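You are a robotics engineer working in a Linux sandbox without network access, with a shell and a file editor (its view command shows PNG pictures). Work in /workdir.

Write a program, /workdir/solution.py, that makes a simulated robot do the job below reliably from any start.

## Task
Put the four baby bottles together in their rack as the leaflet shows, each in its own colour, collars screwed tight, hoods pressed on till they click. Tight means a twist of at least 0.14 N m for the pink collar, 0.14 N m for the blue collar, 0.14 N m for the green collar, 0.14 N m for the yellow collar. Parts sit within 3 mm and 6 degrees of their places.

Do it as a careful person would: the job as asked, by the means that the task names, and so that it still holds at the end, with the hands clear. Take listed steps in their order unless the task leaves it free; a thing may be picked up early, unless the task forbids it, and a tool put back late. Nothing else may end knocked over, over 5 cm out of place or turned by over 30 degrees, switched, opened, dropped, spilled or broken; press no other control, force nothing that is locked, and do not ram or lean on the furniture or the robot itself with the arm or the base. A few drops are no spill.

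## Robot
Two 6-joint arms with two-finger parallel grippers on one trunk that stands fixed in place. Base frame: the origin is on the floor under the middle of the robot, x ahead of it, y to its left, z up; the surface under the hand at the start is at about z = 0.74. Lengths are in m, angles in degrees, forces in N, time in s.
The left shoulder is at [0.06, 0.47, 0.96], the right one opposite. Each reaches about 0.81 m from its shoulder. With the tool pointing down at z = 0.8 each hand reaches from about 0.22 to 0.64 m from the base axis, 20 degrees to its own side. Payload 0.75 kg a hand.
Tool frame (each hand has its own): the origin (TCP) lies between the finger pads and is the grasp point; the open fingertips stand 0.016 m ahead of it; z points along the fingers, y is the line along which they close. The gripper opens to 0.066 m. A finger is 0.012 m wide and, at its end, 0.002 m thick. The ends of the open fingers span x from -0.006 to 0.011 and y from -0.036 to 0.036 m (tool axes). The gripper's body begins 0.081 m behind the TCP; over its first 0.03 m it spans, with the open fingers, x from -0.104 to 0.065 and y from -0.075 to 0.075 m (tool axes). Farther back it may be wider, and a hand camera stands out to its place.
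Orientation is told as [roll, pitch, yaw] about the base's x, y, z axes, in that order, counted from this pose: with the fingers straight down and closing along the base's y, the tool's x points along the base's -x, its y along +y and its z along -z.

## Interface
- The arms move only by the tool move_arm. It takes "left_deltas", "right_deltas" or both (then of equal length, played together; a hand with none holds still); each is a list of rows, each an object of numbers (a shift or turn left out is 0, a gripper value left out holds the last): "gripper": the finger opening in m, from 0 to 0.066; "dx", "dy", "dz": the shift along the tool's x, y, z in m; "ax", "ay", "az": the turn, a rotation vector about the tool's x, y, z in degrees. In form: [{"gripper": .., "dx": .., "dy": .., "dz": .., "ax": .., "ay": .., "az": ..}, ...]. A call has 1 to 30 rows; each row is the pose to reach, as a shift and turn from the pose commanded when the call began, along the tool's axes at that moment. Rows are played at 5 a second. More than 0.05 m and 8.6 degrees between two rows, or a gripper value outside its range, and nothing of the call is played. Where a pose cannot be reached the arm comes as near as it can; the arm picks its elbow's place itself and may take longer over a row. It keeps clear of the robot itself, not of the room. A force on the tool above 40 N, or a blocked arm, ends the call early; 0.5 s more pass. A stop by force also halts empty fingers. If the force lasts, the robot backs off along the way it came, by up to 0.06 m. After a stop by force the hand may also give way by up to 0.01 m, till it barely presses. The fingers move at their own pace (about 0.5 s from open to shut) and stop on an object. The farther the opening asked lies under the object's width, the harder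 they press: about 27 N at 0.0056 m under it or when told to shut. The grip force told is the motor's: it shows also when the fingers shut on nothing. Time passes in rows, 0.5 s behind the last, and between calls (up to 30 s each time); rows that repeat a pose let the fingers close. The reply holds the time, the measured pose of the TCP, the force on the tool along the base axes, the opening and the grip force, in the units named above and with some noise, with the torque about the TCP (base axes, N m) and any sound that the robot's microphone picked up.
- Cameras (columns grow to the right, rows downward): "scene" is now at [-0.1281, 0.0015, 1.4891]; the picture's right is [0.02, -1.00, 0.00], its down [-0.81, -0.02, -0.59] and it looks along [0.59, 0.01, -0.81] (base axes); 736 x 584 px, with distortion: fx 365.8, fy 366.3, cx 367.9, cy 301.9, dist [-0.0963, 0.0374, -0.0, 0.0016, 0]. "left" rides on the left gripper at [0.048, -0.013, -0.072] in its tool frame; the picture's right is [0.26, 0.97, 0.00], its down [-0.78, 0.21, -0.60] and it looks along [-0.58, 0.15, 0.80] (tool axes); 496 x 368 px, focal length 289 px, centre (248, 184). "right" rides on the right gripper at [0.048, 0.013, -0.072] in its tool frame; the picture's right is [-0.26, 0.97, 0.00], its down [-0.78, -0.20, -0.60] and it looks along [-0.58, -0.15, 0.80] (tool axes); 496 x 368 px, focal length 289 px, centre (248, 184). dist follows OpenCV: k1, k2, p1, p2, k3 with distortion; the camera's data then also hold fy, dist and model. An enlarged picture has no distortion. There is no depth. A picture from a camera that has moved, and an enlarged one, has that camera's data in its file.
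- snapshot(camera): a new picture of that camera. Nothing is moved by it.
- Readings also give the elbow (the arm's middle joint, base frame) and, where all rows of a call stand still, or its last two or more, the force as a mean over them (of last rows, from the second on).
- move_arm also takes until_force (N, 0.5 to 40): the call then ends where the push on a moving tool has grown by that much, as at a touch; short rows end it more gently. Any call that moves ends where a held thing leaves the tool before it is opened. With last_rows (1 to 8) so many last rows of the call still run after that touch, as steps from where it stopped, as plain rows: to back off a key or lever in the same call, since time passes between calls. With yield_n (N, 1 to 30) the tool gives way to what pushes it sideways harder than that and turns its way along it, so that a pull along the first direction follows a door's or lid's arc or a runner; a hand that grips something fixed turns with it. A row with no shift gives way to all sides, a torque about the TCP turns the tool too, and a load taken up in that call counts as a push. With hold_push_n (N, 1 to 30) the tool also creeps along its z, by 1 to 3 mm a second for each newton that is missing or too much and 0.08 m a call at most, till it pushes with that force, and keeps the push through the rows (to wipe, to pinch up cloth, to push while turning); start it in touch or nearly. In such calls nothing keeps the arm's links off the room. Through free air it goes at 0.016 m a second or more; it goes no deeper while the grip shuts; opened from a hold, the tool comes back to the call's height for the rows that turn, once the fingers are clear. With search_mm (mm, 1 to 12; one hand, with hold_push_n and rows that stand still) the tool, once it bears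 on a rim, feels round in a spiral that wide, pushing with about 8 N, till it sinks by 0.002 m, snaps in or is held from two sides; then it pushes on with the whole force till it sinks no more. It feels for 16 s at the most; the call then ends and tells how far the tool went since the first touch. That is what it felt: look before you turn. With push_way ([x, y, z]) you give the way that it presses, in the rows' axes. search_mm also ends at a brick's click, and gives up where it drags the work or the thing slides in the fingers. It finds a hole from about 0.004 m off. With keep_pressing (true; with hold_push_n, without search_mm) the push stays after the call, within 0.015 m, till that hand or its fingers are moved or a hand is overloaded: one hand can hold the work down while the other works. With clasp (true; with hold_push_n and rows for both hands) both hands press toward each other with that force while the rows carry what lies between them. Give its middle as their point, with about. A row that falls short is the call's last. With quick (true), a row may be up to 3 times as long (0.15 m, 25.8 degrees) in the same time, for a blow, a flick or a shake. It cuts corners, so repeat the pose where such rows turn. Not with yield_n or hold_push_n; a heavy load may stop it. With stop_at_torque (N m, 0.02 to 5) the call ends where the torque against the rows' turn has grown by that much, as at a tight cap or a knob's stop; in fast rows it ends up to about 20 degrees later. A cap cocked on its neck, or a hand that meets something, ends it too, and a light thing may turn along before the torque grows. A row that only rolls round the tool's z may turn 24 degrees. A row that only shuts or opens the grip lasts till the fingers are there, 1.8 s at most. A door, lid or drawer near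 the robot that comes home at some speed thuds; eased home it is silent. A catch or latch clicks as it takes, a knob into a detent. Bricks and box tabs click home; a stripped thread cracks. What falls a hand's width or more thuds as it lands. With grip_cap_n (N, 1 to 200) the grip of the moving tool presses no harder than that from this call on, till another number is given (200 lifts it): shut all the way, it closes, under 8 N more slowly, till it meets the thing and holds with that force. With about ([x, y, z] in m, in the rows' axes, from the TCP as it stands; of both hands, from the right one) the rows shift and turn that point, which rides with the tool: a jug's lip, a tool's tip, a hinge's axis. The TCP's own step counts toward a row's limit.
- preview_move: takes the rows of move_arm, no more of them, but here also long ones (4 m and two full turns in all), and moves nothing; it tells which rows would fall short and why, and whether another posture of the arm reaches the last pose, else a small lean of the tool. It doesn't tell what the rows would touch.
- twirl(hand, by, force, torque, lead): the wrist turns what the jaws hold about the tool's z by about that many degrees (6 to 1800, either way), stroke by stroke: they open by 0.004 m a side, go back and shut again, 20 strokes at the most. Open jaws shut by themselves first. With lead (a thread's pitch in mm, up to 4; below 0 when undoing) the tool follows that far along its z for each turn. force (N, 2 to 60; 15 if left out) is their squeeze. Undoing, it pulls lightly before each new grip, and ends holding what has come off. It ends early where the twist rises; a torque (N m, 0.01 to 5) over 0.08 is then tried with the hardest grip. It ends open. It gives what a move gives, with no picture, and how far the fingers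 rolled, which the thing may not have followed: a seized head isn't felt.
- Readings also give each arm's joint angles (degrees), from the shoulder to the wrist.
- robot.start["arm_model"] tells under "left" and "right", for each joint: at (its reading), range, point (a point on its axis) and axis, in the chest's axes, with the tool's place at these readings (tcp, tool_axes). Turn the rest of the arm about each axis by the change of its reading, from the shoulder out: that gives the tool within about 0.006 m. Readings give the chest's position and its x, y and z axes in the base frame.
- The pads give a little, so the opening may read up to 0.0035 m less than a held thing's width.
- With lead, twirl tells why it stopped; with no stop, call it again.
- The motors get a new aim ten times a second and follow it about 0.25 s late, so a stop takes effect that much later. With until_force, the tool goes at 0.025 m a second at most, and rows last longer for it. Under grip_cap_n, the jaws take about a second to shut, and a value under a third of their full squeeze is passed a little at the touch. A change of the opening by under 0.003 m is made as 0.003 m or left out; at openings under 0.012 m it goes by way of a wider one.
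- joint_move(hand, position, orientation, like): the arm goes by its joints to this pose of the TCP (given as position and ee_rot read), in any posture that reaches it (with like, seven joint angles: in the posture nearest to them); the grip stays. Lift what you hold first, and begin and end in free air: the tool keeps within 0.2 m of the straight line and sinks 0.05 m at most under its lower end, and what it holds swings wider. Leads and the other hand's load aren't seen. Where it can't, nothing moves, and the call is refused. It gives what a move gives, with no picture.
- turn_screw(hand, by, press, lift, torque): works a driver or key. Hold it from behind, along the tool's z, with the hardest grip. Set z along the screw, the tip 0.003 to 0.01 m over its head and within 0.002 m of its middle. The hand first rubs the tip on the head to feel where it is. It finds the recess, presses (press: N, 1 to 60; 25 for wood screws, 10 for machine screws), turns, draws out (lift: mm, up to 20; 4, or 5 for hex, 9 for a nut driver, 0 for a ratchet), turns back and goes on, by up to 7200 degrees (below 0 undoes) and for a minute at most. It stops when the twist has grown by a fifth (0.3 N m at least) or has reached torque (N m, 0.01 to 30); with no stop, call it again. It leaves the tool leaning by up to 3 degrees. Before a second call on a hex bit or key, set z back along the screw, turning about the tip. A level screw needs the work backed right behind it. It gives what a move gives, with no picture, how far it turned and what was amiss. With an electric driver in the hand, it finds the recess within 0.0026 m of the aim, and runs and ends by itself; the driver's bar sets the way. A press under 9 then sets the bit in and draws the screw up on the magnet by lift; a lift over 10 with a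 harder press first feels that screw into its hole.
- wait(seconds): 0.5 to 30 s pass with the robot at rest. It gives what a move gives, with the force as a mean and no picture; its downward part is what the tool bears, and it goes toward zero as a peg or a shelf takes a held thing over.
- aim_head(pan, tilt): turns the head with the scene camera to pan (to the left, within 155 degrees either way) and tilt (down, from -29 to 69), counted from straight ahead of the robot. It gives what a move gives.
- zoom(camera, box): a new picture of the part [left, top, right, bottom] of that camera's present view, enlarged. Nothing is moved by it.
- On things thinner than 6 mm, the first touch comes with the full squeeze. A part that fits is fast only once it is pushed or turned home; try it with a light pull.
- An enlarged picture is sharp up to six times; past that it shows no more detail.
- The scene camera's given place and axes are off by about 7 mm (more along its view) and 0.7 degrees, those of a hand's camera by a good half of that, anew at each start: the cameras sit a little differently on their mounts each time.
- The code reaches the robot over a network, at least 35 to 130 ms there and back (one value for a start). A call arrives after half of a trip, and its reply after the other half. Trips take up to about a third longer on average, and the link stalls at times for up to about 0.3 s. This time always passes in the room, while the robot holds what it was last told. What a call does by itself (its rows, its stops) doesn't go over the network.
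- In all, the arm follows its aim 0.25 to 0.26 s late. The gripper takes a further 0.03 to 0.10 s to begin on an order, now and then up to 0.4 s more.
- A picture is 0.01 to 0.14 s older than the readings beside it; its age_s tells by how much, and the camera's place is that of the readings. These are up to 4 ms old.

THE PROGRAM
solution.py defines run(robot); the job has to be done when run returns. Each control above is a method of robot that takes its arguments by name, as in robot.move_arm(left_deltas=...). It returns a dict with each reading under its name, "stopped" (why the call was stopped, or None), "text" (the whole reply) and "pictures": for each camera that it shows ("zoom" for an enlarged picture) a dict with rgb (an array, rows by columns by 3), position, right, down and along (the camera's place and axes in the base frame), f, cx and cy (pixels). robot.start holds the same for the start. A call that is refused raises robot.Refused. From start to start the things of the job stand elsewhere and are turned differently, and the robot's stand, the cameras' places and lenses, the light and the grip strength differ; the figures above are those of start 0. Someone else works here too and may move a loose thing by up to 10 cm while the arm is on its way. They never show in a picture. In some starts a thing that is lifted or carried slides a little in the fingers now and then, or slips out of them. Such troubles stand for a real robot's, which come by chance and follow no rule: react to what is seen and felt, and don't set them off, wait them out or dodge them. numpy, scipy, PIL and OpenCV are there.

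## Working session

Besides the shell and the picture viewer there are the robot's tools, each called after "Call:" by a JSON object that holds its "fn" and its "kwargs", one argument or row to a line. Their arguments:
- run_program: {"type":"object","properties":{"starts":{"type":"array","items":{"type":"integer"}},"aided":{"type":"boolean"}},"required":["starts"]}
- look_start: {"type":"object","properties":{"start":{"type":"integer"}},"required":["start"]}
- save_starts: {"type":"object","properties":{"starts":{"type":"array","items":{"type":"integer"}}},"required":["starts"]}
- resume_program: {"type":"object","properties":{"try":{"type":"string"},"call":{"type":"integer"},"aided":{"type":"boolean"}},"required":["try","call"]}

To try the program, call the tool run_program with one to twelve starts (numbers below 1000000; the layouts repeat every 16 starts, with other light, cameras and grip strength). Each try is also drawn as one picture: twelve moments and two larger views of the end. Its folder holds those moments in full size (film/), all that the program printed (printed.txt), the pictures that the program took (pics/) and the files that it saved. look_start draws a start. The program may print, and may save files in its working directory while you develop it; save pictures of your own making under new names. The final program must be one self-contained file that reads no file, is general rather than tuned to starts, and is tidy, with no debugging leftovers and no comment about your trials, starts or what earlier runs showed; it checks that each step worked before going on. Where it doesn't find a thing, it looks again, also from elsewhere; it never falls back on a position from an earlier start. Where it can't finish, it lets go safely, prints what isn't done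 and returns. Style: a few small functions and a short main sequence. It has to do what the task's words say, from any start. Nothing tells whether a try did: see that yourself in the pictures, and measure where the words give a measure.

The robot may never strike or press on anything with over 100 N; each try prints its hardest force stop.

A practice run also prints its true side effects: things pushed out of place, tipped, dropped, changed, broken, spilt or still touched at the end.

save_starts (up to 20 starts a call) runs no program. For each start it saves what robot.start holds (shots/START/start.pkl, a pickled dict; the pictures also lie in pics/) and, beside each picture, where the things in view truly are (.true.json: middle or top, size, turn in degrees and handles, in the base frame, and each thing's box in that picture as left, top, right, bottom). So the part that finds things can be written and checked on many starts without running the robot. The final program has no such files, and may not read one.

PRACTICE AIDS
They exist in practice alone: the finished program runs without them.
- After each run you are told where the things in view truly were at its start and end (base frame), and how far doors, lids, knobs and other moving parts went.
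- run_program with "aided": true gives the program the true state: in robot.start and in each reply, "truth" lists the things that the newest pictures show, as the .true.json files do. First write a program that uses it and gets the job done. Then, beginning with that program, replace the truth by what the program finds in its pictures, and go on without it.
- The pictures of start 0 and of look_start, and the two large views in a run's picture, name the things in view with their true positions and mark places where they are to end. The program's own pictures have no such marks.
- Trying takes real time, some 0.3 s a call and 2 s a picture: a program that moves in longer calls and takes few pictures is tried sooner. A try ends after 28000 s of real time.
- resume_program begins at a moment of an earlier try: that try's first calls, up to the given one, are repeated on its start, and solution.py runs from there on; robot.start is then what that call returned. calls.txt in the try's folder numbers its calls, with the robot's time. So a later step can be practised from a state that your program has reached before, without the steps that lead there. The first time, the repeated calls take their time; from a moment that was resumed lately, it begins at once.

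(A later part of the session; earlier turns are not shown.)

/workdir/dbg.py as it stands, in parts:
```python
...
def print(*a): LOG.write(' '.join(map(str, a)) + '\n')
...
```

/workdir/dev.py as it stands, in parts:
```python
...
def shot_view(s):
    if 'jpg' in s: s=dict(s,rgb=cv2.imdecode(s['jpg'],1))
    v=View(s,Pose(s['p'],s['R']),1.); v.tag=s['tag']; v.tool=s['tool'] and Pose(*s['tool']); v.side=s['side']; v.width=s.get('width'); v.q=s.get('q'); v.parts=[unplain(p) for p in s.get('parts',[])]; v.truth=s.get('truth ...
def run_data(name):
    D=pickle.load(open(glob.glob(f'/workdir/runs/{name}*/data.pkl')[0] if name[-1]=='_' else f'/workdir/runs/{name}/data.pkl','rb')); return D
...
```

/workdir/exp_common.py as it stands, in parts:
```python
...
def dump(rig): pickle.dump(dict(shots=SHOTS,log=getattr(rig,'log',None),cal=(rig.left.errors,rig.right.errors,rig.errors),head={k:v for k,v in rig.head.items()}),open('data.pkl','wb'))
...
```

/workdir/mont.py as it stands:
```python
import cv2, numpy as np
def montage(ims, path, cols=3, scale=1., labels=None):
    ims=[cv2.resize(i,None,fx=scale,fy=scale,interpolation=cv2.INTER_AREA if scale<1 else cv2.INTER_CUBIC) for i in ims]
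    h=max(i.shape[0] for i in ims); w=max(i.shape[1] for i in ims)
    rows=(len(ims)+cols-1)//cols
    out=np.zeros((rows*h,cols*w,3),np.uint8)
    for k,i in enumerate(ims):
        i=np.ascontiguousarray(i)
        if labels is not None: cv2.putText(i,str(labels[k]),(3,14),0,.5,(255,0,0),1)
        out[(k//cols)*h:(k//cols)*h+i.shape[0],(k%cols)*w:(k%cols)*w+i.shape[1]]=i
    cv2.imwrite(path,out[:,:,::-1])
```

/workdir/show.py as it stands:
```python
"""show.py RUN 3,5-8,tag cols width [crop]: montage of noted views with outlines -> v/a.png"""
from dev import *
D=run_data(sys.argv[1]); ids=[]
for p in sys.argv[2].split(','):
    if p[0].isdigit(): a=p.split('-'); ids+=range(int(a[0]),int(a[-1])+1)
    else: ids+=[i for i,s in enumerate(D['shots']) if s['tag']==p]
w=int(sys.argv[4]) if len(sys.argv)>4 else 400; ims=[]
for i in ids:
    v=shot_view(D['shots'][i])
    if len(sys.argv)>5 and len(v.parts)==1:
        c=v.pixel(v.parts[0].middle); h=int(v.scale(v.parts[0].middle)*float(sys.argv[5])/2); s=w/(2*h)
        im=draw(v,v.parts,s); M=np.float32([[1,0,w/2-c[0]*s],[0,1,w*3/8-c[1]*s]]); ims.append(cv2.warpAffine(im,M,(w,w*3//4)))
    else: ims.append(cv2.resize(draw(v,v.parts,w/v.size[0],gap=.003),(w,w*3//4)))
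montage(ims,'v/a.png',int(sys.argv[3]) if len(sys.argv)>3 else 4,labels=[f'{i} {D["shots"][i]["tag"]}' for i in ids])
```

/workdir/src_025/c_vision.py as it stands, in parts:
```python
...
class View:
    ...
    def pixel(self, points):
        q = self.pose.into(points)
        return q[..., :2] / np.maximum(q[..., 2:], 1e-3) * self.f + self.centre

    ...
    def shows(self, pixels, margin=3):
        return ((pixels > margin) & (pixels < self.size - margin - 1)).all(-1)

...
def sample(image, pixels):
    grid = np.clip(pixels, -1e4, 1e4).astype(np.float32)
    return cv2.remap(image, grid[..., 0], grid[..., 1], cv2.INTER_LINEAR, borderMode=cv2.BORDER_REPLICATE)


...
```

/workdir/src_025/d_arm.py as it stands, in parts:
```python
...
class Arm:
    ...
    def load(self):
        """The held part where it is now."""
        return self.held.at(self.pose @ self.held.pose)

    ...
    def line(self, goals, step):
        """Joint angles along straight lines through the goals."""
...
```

View /workdir/v/a.png

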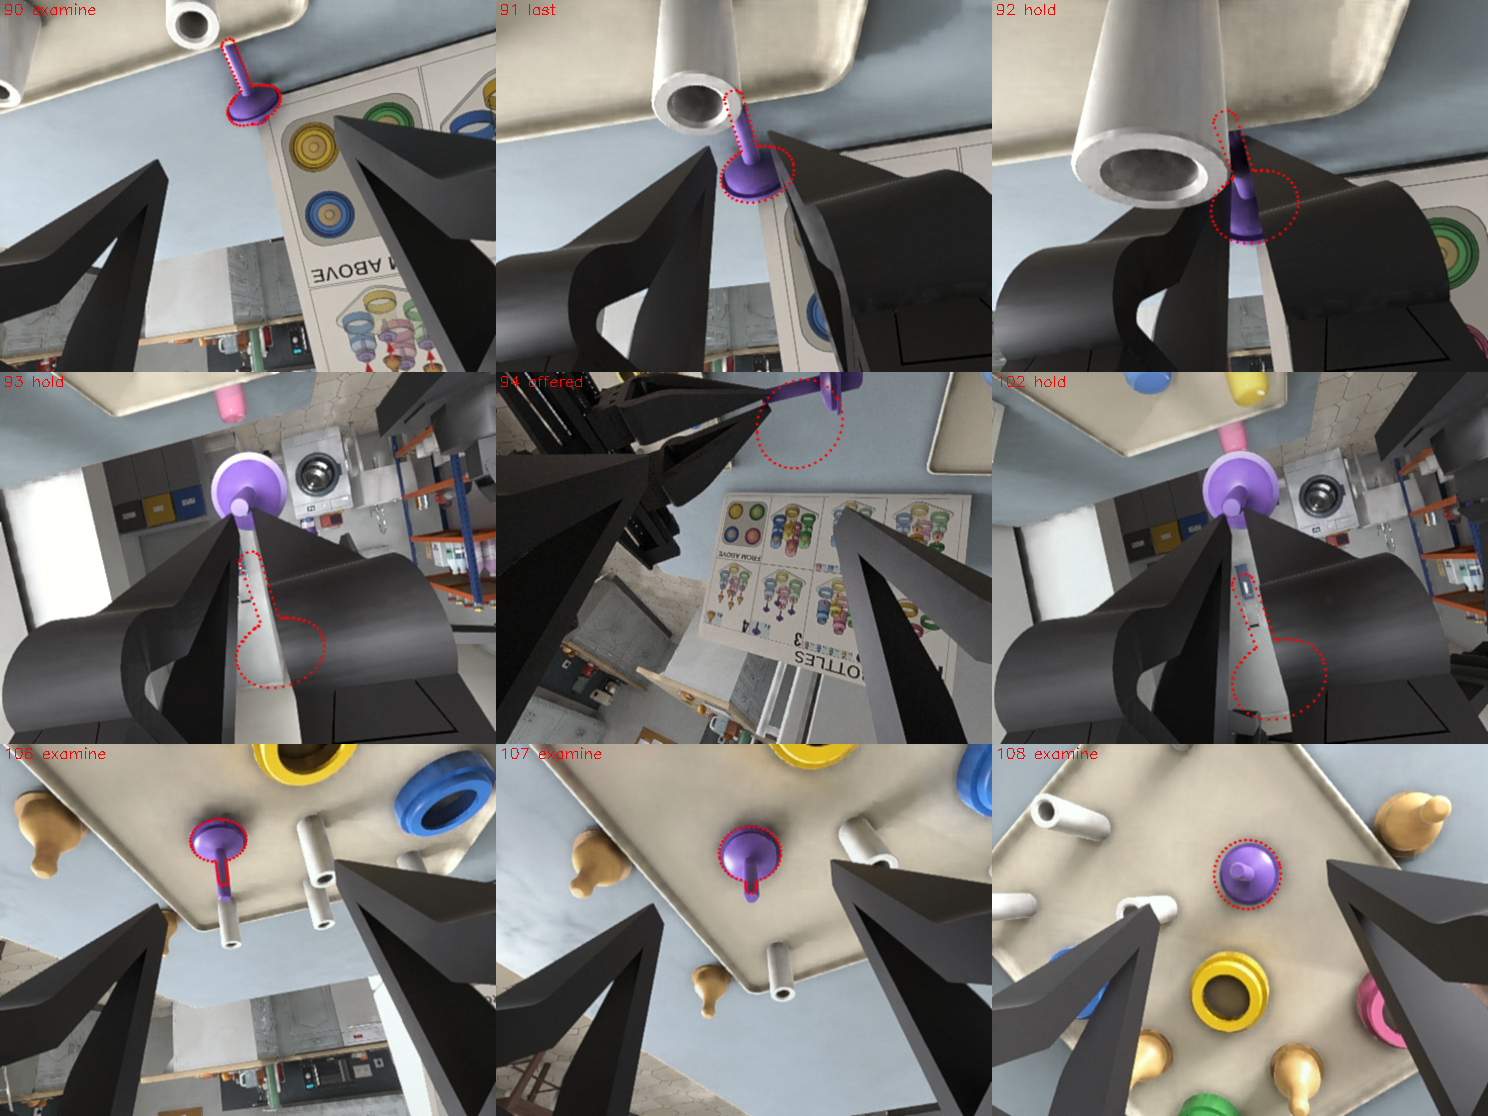

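```bash
cd /workdir && sed -n '150,235p;268,285p;440,475p' runs/026_start40/log.txt | cut -c1-190 | grep -v "track .* [0-9.]* $\|^==\|refine\|locate\|above"
```

```text
357s c276 #79 down vent [1.223 -0.080 0.200] [-3.7 -4.8 2.0] 
362s c281 #80 seat vent 0.97 1.07 [0.1 1.7 1.5] 0.5 
373s c284 #81 examine vent (70 0.744 0.95 0.97) (0 0.752 0.22 0.39) (0 0.745 0.19 0.41) (70 0.744 0.95 0.99) [-1.4 -2.0 -2.4] 
373s c284  plan vent right 27.8 36 0.0144 45 
   ? right hand out of reach, approached as far as the arm can: row 1 (row 1: joint 6 at its end (1 is at the shoulder); short by 0.008 m and 2.0 degrees)
376s c288 #82 last vent 0.9 [0.449 0.080 -1.083] 0.0279 
382s c292  at  [13.1 0.5 40.0] [-4.8 -4.7 1.2] 
382s c292  shut  0.0279 [13.1 0.5 40.0] 
Trouble: the fingers do not get hold of the vent.
393s c301 #85 survey  13 of 13 7 
399s c303 #86 examine vent (70 0.747 1.00 1.00) (0 0.750 0.32 0.56) (0 0.744 0.19 0.48) (70 0.747 0.98 1.00) [-0.7 5.4 1.3] 
399s c303  plan vent right 36.9 33 0.037 50 
404s c305 #87 examine vent (71 0.747 0.91 1.00) (0 0.750 0.63 0.69) (0 0.743 0.45 0.57) (71 0.747 0.89 1.00) [0.3 -5.6 -0.6] 
404s c305  plan vent right 36.5 32 0.037 40 
417s c308 #88 examine vent (70 0.743 0.86 1.00) (0 0.753 0.16 0.38) (0 0.744 0.18 0.41) (70 0.743 0.86 1.00) [-2.5 4.6 -3.6] 
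417s c308  plan vent right 39 30 0.037 40 
421s c312 #89 last vent 0.89 [1.031 -0.647 -1.205] 0.0508 
424s c316  at  [4.5 2.1 14.1] [-10.7 -4.6 14.6] 
424s c316  shut  0.0499 [4.5 2.1 14.1] 
Trouble: the fingers do not get hold of the vent.
436s c325 #92 survey  13 of 13 7 
443s c327 #93 examine vent (70 0.743 0.86 0.83) (0 0.753 0.28 0.42) (0 0.742 0.35 0.46) (70 0.743 0.87 0.85) [-0.1 2.1 -3.2] 
443s c327  plan vent right 26.7 34 0.0144 45 
447s c331 #94 last vent 0.87 [0.512 -0.448 -0.415] 0.0279 
453s c335  at  [-43.7 -6.7 101.2] [-4.1 -3.6 2.4] 
453s c335  shut  0.0279 [-43.7 -6.7 101.2] 
Trouble: the fingers do not get hold of the vent.
465s c344 #97 survey  13 of 13 7 
471s c346 #98 examine vent (71 0.747 0.98 1.00) (0 0.752 0.34 0.60) (0 0.741 0.31 0.50) (71 0.747 0.98 1.00) [-0.9 2.2 0.5] 
471s c346  plan vent right 51.3 21 0.037 50 
478s c348 #99 examine vent (70 0.742 0.92 1.00) (0 0.752 0.16 0.32) (0 0.743 0.27 0.32) (70 0.742 0.90 0.79) [-0.4 1.2 -4.0] 
478s c348  plan vent right 45.7 30 0.037 40 
482s c352 #100 last vent 0.91 [0.654 1.237 -1.034] 0.0508 
486s c356  at  [4.6 -0.4 15.9] [-8.4 -7.4 18.2] 
486s c356  shut  0.0497 [4.6 -0.4 15.9] 
Trouble: the fingers do not get hold of the vent.
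497s c365 #103 survey  13 of 13 7 
502s c367 #104 examine vent (72 0.747 0.95 1.00) (0 0.752 0.40 0.56) (0 0.740 0.25 0.46) (71 0.746 0.97 1.00) [0.6 2.2 -0.2] 
502s c367  plan vent right 26.9 33 0.0144 45 
510s c370 #105 examine vent (71 0.744 0.87 1.00) (0 0.754 0.23 0.36) (0 0.743 0.23 0.37) (71 0.744 0.91 1.00) [1.2 -0.2 -3.3] 
510s c370  plan vent right 27 35 0.0144 45 
514s c374 #106 last vent 0.9 [0.020 -0.377 -0.666] 0.0279 
522s c378  at  [-44.7 20.6 158.0] [-0.9 -0.8 2.7] 
522s c378  shut  0.0279 [-44.7 20.6 158.0] 
Trouble: the fingers do not get hold of the vent.
535s c387 #109 survey  13 of 13 7 
540s c389 #110 examine vent (70 0.746 0.85 1.00) (0 0.752 0.37 0.58) (0 0.742 0.32 0.50) (70 0.746 0.85 1.00) [0.3 2.5 0.3] 
540s c389  plan vent right 44.9 38 0.0144 40 
546s c393 #111 last vent 1 [2.8 -1.3 1.4] 0.0279 
548s c396  at  [0.674 0.834 0.232] [5.9 3.7 -5.7] 
551s c398  shut  0.0135 [0.4 1.3 0.3] 
551s c399 #112 hold vent 0.86 [0.435 -0.141 -0.081] 0.86 [0.384 -0.144 -0.153] [0.049 0.073 -0.000] 0.0135 
559s c402 #113 hold vent 0.86 [0.131 -0.089 -0.182] 0.9 [0.549 -0.118 -0.185] [0.034 -0.594 0.000] 0.0135 
568s c411 #115 down vent [-0.139 0.592 0.063] [3.6 3.6 7.9] 
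573s c416 #116 seat vent 1 1.1 [-0.069 0.739 -0.011] 0.2 
578s c420 #119 survey  12 of 12 7 
584s c422 #120 examine teat (0 0.743 0.79 0.89) [-2.1 0.5 0.2] 
584s c422  plan teat right 0.3 10 0.0296 10 
588s c426 #121 last teat 0.81 [-0.153 0.082 0.049] 0.0436 
592s c429  at  [1.1 1.4 1.8] [-3.7 -3.4 18.3] 
594s c431  shut  0.027 [1.7 2.3 2.4] 
594s c432 #122 hold teat 0.95 [2.2 -0.2 -0.1] 0.97 [2.6 -0.3 -0.7] [0.076 0.055 -0.000] 0.027 
600s c435 #123 hold teat 0.93 [0.364 -0.084 -0.418] 0.93 [0.642 -0.135 -0.966] [0.186 0.493 0.000] 0.0257 
674s c500 #140 seat teat 0.96 1.06 [-0.683 -0.310 0.425] 0.5 
679s c502 #141 examine teat (0 0.741 0.86 0.94) [2.1 0.7 -1.8] 
679s c502  plan teat right 1.9 25 0.0296 25 
682s c506 #142 last teat 0.95 [0.765 -0.040 -0.070] 0.0439 
687s c510  at  [1.3 1.0 1.6] [2.9 1.2 6.1] 
693s c512  shut  0.0319 [1.3 2.7 1.6] 
Trouble: the fingers do not get hold of the teat.
702s c521 #145 survey  9 of 9 7 
708s c523 #146 examine teat (0 0.743 0.98 0.99) [2.7 1.7 0.0] 
708s c523  plan teat right 14.2 40 0.0296 40 
711s c527 #147 last teat 0.92 [1.4 0.4 -0.5] 0.0439 
715s c530  at  [0.2 -1.5 -0.5] [6.5 -2.1 1.2] 
717s c532  shut  0.0265 [-0.0 -1.7 -0.6] 
717s c533 #148 hold teat 0.98 [1.131 -0.318 -0.554] 0.98 [1.4 -0.4 -0.8] [-0.045 0.659 -0.000] 0.0265 
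1139s c821  ledge  2.1 [-0.8 1.4 3.2] 0.0449 [2.3 -4.0 -0.6] 
1140s c822  slid  [0.3 0.6 2.1] 0.045 [-0.9 1.1 19.9] 
1144s c824  turn  0 27 [0.5 1.1 2.0] 0.05 [0.124 0.040 -0.050] [-1.4 5.5 28.4] 0.0445 27 
1147s c825  turn  8 27 [0.2 0.4 1.6] 0.3 [0.005 0.112 -0.297] [-1.8 4.9 28.4] 0.0445 27 
1150s c829 #195 stroke green collar 560 1.6 0.2 
1158s c832 #196 examine pink collar (0 0.741 0.76 0.94) [0.6 0.2 -1.8] 
1158s c832  plan pink collar right 4.2 25 0.0528 25 
1163s c836 #197 last pink collar 0.97 [1.5 0.1 0.7] 0.0659 
1168s c842  at  [1.2 1.6 0.9] [1.1 2.1 -0.4] 
1174s c844  shut  0.0549 [3.0 3.0 1.5] 
1174s c845 #198 hold pink collar 0.88 [1.4 -1.3 0.7] 0.86 [2.0 -1.5 0.2] [-0.2 -2.1 -0.0] 0.0549 
Trouble: the pink collar slipped out.
1183s c853 #201 survey  5 of 5 7 
1187s c855 #202 examine pink collar (0 0.742 0.73 1.00) [-0.293 0.341 -1.281] 
1187s c855  plan pink collar right 2.8 25 0.0528 25 
1191s c859 #203 last pink collar 0.99 [1.4 -0.2 0.4] 0.066 
1196s c863  at  [-0.064 1.216 0.235] [-0.3 2.0 7.5] 
1202s c865  shut  0.0551 [1.4 2.5 0.8] 
1202s c866 #204 hold pink collar 0.93 [0.2 -1.8 0.3] 0.94 [0.5 -2.0 -0.0] [-0.155 -0.650 -0.000] 0.0551 
Trouble: the pink collar slipped out.
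1217s c875 #207 survey  5 of 5 7 
1222s c877 #208 examine pink collar (0 0.742 0.92 1.00) [0.8 0.5 -1.5] 
1222s c877  plan pink collar right 2.8 25 0.0528 25 
1226s c881 #209 last pink collar 1 [1.5 0.7 0.6] 0.066 
1232s c887  at  [-1.7 -0.5 -1.7] [1.3 -0.2 0.3] 
1234s c889  shut  0.0523 [-1.5 0.2 -1.4] 
1234s c890 #210 hold pink collar 0.9 [0.678 0.049 0.199] 0.9 [1.108 -0.079 -0.061] [-0.112 -0.902 -0.000] 0.0523 
1242s c893 #211 hold pink collar 1 [-0.142 -0.071 0.194] 1 [-0.021 -0.127 0.113] [0.053 -0.435 -0.000] 0.0523 
```

```bash
cd /workdir && for s in 36 41 43 44; do echo == $s; grep -B4 "Trouble: the fingers do not get\|slipped out" runs/026_start$s/log.txt | cut -c1-120 | grep -v "^--\|Trouble"; done; python3 - <<'E'
from dev import *
D=run_data('026_start40')
print(np.array(D['start']['arm_model']['right']['range']))
for i in (81,82,93,94,104,105,106): print(i,D['shots'][i]['q'])
E
```

```text
== 36
396s c311  plan teat right 0.4 10 0.0296 10 
400s c315 #91 last teat 0.99 [0.991 -0.287 -0.053] 0.044 
403s c318  at  [-0.232 -0.889 -1.043] [2.5 -0.2 1.9] 
405s c320  shut  0.0319 [0.211 0.371 -0.957] 
420s c331  plan teat right 0.4 10 0.0296 10 
423s c335 #96 last teat 0.78 [-0.062 -0.158 -0.277] 0.0437 
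429s c341  at  [-0.635 -0.547 -0.521] [1.7 1.0 1.5] 
431s c343  shut  0.0322 [-0.398 0.422 -0.657] 
479s c382  plan teat right 1.2 10 0.0296 10 
482s c386 #108 last teat 0.87 [-0.819 0.243 -0.573] 0.0438 
484s c387  at  [-0.168 0.282 -0.282] [0.3 0.0 2.1] 
486s c389  shut  0.0319 [-0.168 0.263 -0.380] 
503s c400  plan teat right 2.2 15 0.0296 15 
507s c404 #113 last teat 0.83 [-0.661 -0.636 -0.305] 0.0436 
509s c405  at  [-0.807 -0.236 -0.595] [0.7 1.1 2.2] 
511s c407  shut  0.0317 [-0.8 -0.4 -1.5] 
528s c418  plan teat right 2.7 10 0.0296 10 
531s c422 #118 last teat 0.91 [-0.068 -0.998 0.061] 0.0436 
535s c426  at  [0.621 -1.072 -0.672] [-4.7 -0.1 2.7] 
537s c428  shut  0.0314 [-0.0 -1.7 -1.0] 
944s c715  plan green collar right 2 15 0.0528 15 
948s c719 #174 last green collar 0.81 [-0.3 0.7 1.4] 0.0655 
949s c720  at  [3.8 3.8 7.3] [-6.9 -8.0 17.3] 
949s c720  shut  0.0655 [3.8 3.8 7.3] 
966s c735 #179 last pink collar 0.73 [0.072 0.298 0.885] 0.0655 
968s c737  at  [0.424 0.321 -0.167] [-3.5 -2.6 4.0] 
974s c739  shut  0.0548 [0.880 0.915 -0.261] 
974s c740 #180 hold pink collar 0.64 [-0.281 1.193 0.461] 0.68 [-0.8 1.3 1.0] [-0.011 0.475 0.000] 0.0548 
1171s c864  plan green collar right 3 15 0.0528 15 
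1175s c868 #199 last green collar 0.95 [-0.248 -0.818 -0.613] 0.0646 
1177s c870  at  [2.3 0.3 7.3] [-0.3 -2.7 15.2] 
1177s c870  shut  0.0648 [2.3 0.3 7.3] 
== 41
635s c448  plan teat right 2.6 30 0.0296 30 
639s c452 #136 last teat 0.97 [0.966 0.058 -0.432] 0.044 
644s c457  at  [2.9 0.1 5.4] [-2.6 1.7 13.5] 
644s c457  shut  0.0442 [2.9 0.1 5.4] 
660s c468  plan teat right 22.9 40 0.0296 40 
663s c472 #141 last teat 0.99 [0.957 0.189 -0.185] 0.044 
667s c475  at  [2.9 0.3 5.2] [-2.6 4.2 12.4] 
667s c475  shut  0.0442 [2.9 0.3 5.2] 
== 43
384s c306  plan teat right 0.5 10 0.0296 10 
387s c310 #90 last teat 0.87 [-0.235 0.005 0.063] 0.044 
390s c313  at  [1.2 -0.0 1.5] [-7.9 -2.7 5.6] 
397s c315  shut  0.031 [2.4 -1.5 2.1] 
== 44
401s c298  plan vent right 35.1 37 0.037 40 
411s c303 #86 last vent 0.79 [1.2 3.0 1.4] 0.0509 
414s c306  at  [3.5 0.2 7.4] [-7.2 -2.0 5.8] 
414s c306  shut  0.0506 [3.5 0.2 7.4] 
1112s c805  plan pink collar right 12.9 30 0.0528 30 
1116s c809 #177 last pink collar 1 [1.134 0.207 0.024] 0.0659 
1118s c810  at  [5.6 1.5 8.4] [-9.3 -0.8 14.8] 
1118s c810  shut  0.0656 [5.6 1.5 8.4] 
[[-175.  175.]
 [-104.   70.]
 [   0.    0.]
 [   2.  178.]
 [-175.  175.]
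 [-105.  126.]
 [-175.  175.]]
81 [ 33.39  33.04  94.11 -34.12  17.96 174.76]
82 [ 33.49  35.34  92.85 -32.62  18.46 174.36]
93 [ 32.58  21.85  94.01 -17.66  35.29 173.7 ]
94 [ 37.14  21.15  93.72 -28.27  39.   173.83]
104 [ 28.36  21.85 107.86   4.36  23.91  -8.86]
105 [ 34.84  21.63  95.25 -23.76  35.01 173.83]
106 [ 36.71  18.87  94.76 -26.43  38.87 173.82]
```

```bash
cd /workdir && cat dev.py; grep -h -o '{[^{}]*tray[^{}]*}' -r shots/*/pics/*.true.json | head -5; python3 - <<'E'
import json,glob
seen=set()
for f in sorted(glob.glob('shots/*/pics/*.true.json')+glob.glob('shots/*/*.true.json')):
    T=json.load(open(f)); T=T if isinstance(T,list) else T.get('things',T)
    for t in T:
        if 'tray' in t['name'] or 'leaf' in t['name']:
            k=(f.split('/')[1],t['name'])
            if k not in seen: seen.add(k); print(k,{a:b for a,b in t.items() if a not in('name','box')})
E
```

```text
import glob, pickle, json, sys
def note(tag, view, part, *info): print('  ', tag, part if not isinstance(part, list) else '', *info)
exec('\n'.join(open(f).read() for f in sorted(glob.glob('/workdir/src/*.py'))), globals())
from mont import montage
np.set_printoptions(precision=2,suppress=True,linewidth=170)
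def unplain(t): return t and Part(t[0], t[1], Pose(t[2], t[3]), *t[4:])
def loadpic(path):
    p=json.load(open(path[:-4]+'.json')); p['rgb']=cv2.imread(path)[:,:,::-1].copy(); return p
def draw(view, parts, scale=1, col=(255,0,0), im=None, gap=.002):
    if im is None: im = cv2.resize(view.rgb.astype(np.uint8), None, fx=scale, fy=scale, interpolation=cv2.INTER_CUBIC)
    for s in parts:
        for u in view.pixel(s.outline(view.pose.p,[o for o in parts if o is not s],gap)[0]):
            if np.abs(u).max() < 1e4: cv2.circle(im, tuple(int(a) for a in np.round(((u + .5) * scale - .5) * 16)), 12, col, -1, cv2.LINE_AA, 4)
    return im
def truth_parts(T):
    out=[]
    for t in T:
        n=t['name'].split(); kind={'tube':'vent'}.get(n[-1],n[-1]); col=n[0] if n[0] in COLOURS else kind
        if kind=='rack':
            R=turn([0,0,t['yaw']+90])
            out+=[Part('ring',c,Pose(np.r_[t['centre'][:2],.769-SHAPES['ring'].height]+R@[a*.045,b*.045,0])) for c,a,b in (('pink',1,1),('blue',1,-1),('green',-1,1),('yellow',-1,-1))]
        elif t['tilt']==0: out.append(Part(kind,col,Pose(np.r_[t['centre'][:2],t['foot_top_z'][0]])))
    return out
def shot_view(s):
    if 'jpg' in s: s=dict(s,rgb=cv2.imdecode(s['jpg'],1))
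    v=View(s,Pose(s['p'],s['R']),1.); v.tag=s['tag']; v.tool=s['tool'] and Pose(*s['tool']); v.side=s['side']; v.width=s.get('width'); v.q=s.get('q'); v.parts=[unplain(p) for p in s.get('parts',[])]; v.truth=s.get('truth'); return v
def run_data(name):
    D=pickle.load(open(glob.glob(f'/workdir/runs/{name}*/data.pkl')[0] if name[-1]=='_' else f'/workdir/runs/{name}/data.pkl','rb')); return D
def bench_of(D, call):
    class R: start=D['start']
    rig=Rig(R); bench=Bench(rig); S=D['states'][call]
    rig.errors, rig.head = S['errors'], D['head']
    for a, s in zip(rig.arms, S['arms']): a.__dict__.update(s); a.held = unplain(s['held']); a.q=a.aim.copy()
    bench.loose, bench.holders, bench.askew = ([unplain(p) for p in S[k]] for k in ('loose', 'holders', 'askew'))
    bench.stacks = {c: [unplain(p) for p in s] for c, s in S['stacks'].items()}; bench.edge, bench.done = S['edge'], S['done']
    return bench
```

```bash
cd /workdir && ls shots/0 shots/0/pics; grep -l tray -r shots runs/*/ --include=*.json --include=*.txt | head; python3 - <<'E'
from dev import *
seen=set()
for r in sorted(glob.glob('runs/02[01]_*')):
    try: D=run_data(r[5:])
    except Exception as e: print(r,e); continue
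    for s in D['shots']:
        for t in s['truth']:
            if 'tray' in t['name'] or 'leaf' in t['name'] or 'card' in t['name']:
                k=(r,t['name'])
                if k not in seen: seen.add(k); print(r,{a:b for a,b in t.items() if 'box' not in a})
E
python3 show.py 026_start36 91,96,108,174,179,180 3 496; cp v/a.png v/b.png; python3 show.py 026_start40 85,89,100,142,197,198 3 496
```

```text
shots/0:
pics
start.pkl

shots/0/pics:
000_left.json
000_left.png
000_left.true.json
000_right.json
000_right.png
000_right.true.json
000_scene.json
000_scene.png
000_scene.true.json
runs/020_start10 [Errno 2] No such file or directory: '/workdir/runs/020_start10/data.pkl'
runs/020_start12 [Errno 2] No such file or directory: '/workdir/runs/020_start12/data.pkl'
runs/020_start5 [Errno 2] No such file or directory: '/workdir/runs/020_start5/data.pkl'
runs/020_start8 [Errno 2] No such file or directory: '/workdir/runs/020_start8/data.pkl'
runs/021_start17 [Errno 2] No such file or directory: '/workdir/runs/021_start17/data.pkl'
runs/021_start21 [Errno 2] No such file or directory: '/workdir/runs/021_start21/data.pkl'
runs/021_start25 [Errno 2] No such file or directory: '/workdir/runs/021_start25/data.pkl'
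runs/021_start27 [Errno 2] No such file or directory: '/workdir/runs/021_start27/data.pkl'
```

View /workdir/v/b.png

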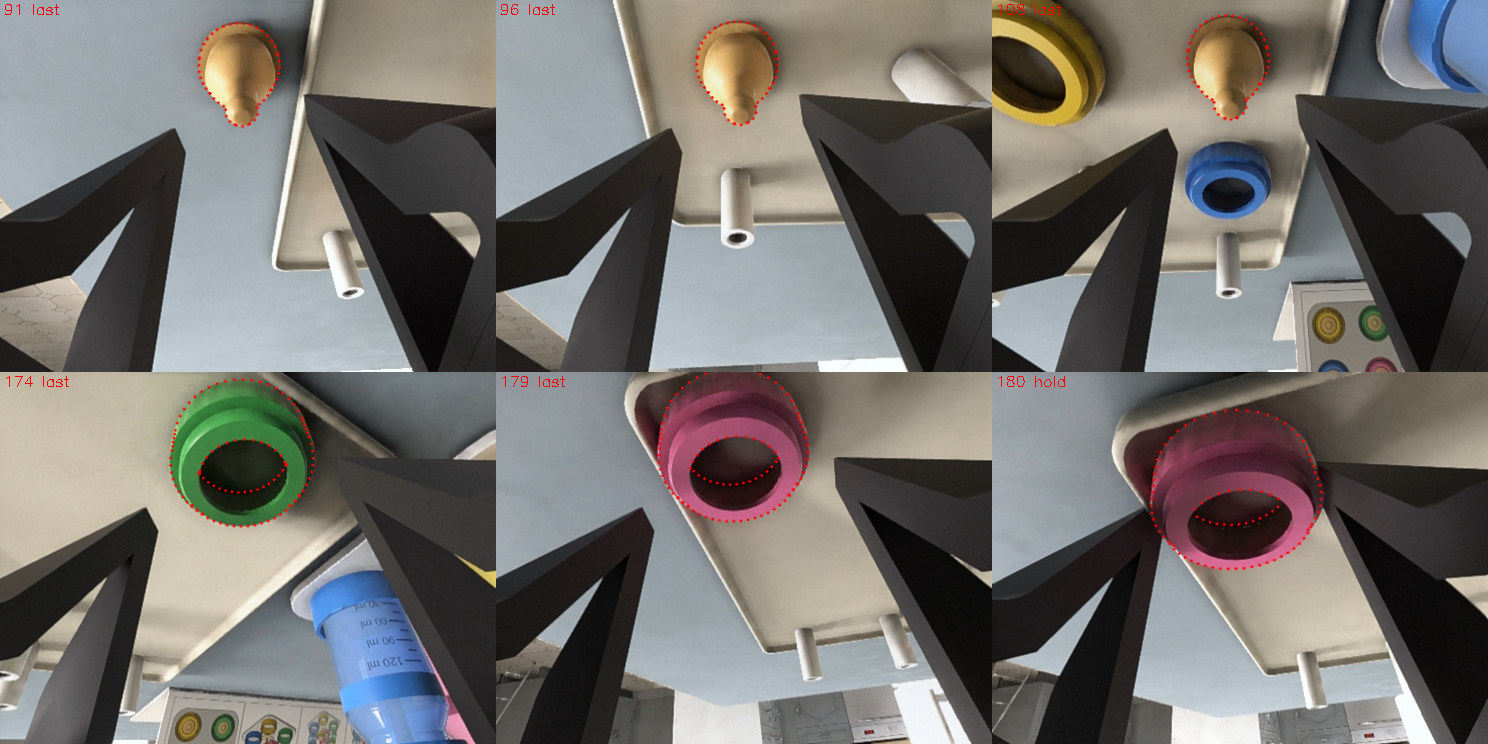

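View /workdir/v/a.png

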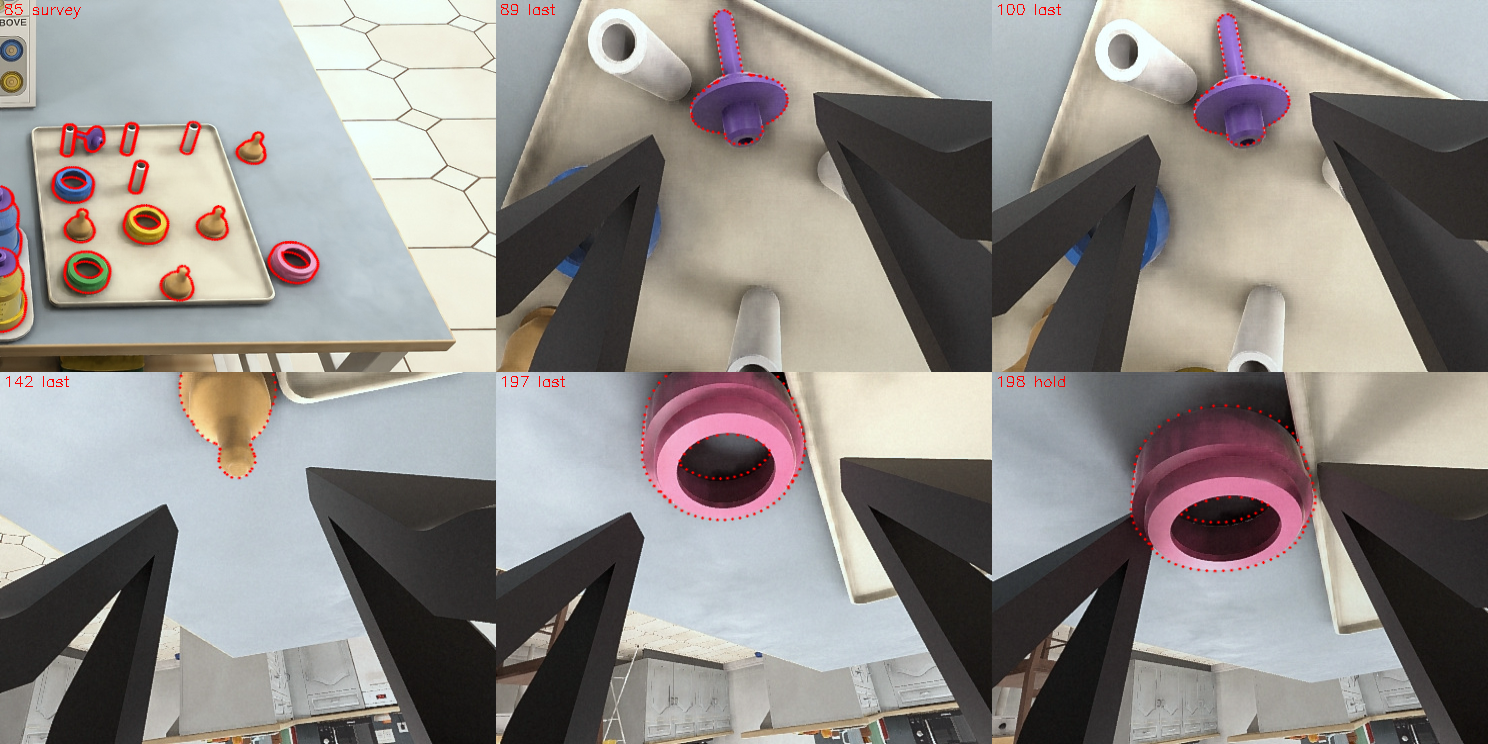

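```bash
cd /workdir
ls runs/*/data.pkl | tr '\n' ' '; cat > t51.py <<'E'
from dev import *
out={}
for r in sorted(glob.glob('runs/02[3-6]_*/data.pkl')):
    n=r.split('/')[1]; D=run_data(n)
    if not isinstance(D,dict) or 'shots' not in D: continue
    ids=[i for i,s in enumerate(D['shots']) if s['tag']=='survey']
    if len(ids)<6: continue
    S=list(D['states'].values())[0]
    out[n]=dict(edge=S['edge'],sets=[[D['shots'][i] for i in ids[k:k+3]] for k in (3,len(ids)-6)])
pickle.dump(out,open('surveys.pkl','wb'))
def flat(v,z=.75):
    xs,ys=np.arange(.8,.25,-.001),np.arange(.65,-.65,-.001)
    P=np.stack(np.broadcast_arrays(xs[:,None],ys[None],z),-1); u=v.pixel(P)
    return sample(v.rgb,u)*v.shows(u)[...,None]
ims=[];lab=[]
for n,o in out.items():
    V=[shot_view(s) for s in o['sets'][0]]
    a,b=flat(V[1]),flat(V[2]); im=np.hstack([a[:,:630],b[:,630:]]).astype(np.uint8)
    ims.append(cv2.resize(im,None,fx=.38,fy=.38,interpolation=cv2.INTER_AREA)); lab.append(n)
    if n=='025_start35':
        V=[shot_view(s) for s in o['sets'][1]]
        a,b=flat(V[1]),flat(V[2]); cv2.imwrite('v/b.png',np.hstack([a[:,:630],b[:,630:]]).astype(np.uint8)[...,::-1])
montage(ims,'v/a.png',3,labels=lab)
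E
python3 t51.py
```

```text
runs/004_start0/data.pkl runs/005_start0/data.pkl runs/005_start1/data.pkl runs/006_start1/data.pkl runs/006_start10/data.pkl runs/006_start11/data.pkl runs/006_start4/data.pkl runs/006_start5/data.pkl runs/006_start6/data.pkl runs/006_start8/data.pkl runs/006_start9/data.pkl runs/007_start0/data.pkl runs/008_start0/data.pkl runs/009_start0/data.pkl runs/011_start0/data.pkl runs/012_start0/data.pkl runs/013_start0/data.pkl runs/014_start0/data.pkl runs/015_start0/data.pkl runs/016_start16/data.pkl runs/016_start18/data.pkl runs/016_start23/data.pkl runs/016_start28/data.pkl runs/016_start29/data.pkl runs/016_start30/data.pkl runs/017_start0/data.pkl runs/017_start10/data.pkl runs/017_start12/data.pkl runs/017_start5/data.pkl runs/022_start17/data.pkl runs/022_start21/data.pkl runs/022_start25/data.pkl runs/022_start27/data.pkl runs/024_start19/data.pkl runs/024_start20/data.pkl runs/024_start22/data.pkl runs/024_start46/data.pkl runs/025_start31/data.pkl runs/025_start34/data.pkl runs/025_start35/data.pkl runs/025_start39/data.pkl runs/026_start145/data.pkl runs/026_start36/data.pkl runs/026_start37/data.pkl runs/026_start40/data.pkl runs/026_start41/data.pkl runs/026_start42/data.pkl runs/026_start43/data.pkl runs/026_start44/data.pkl 
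```

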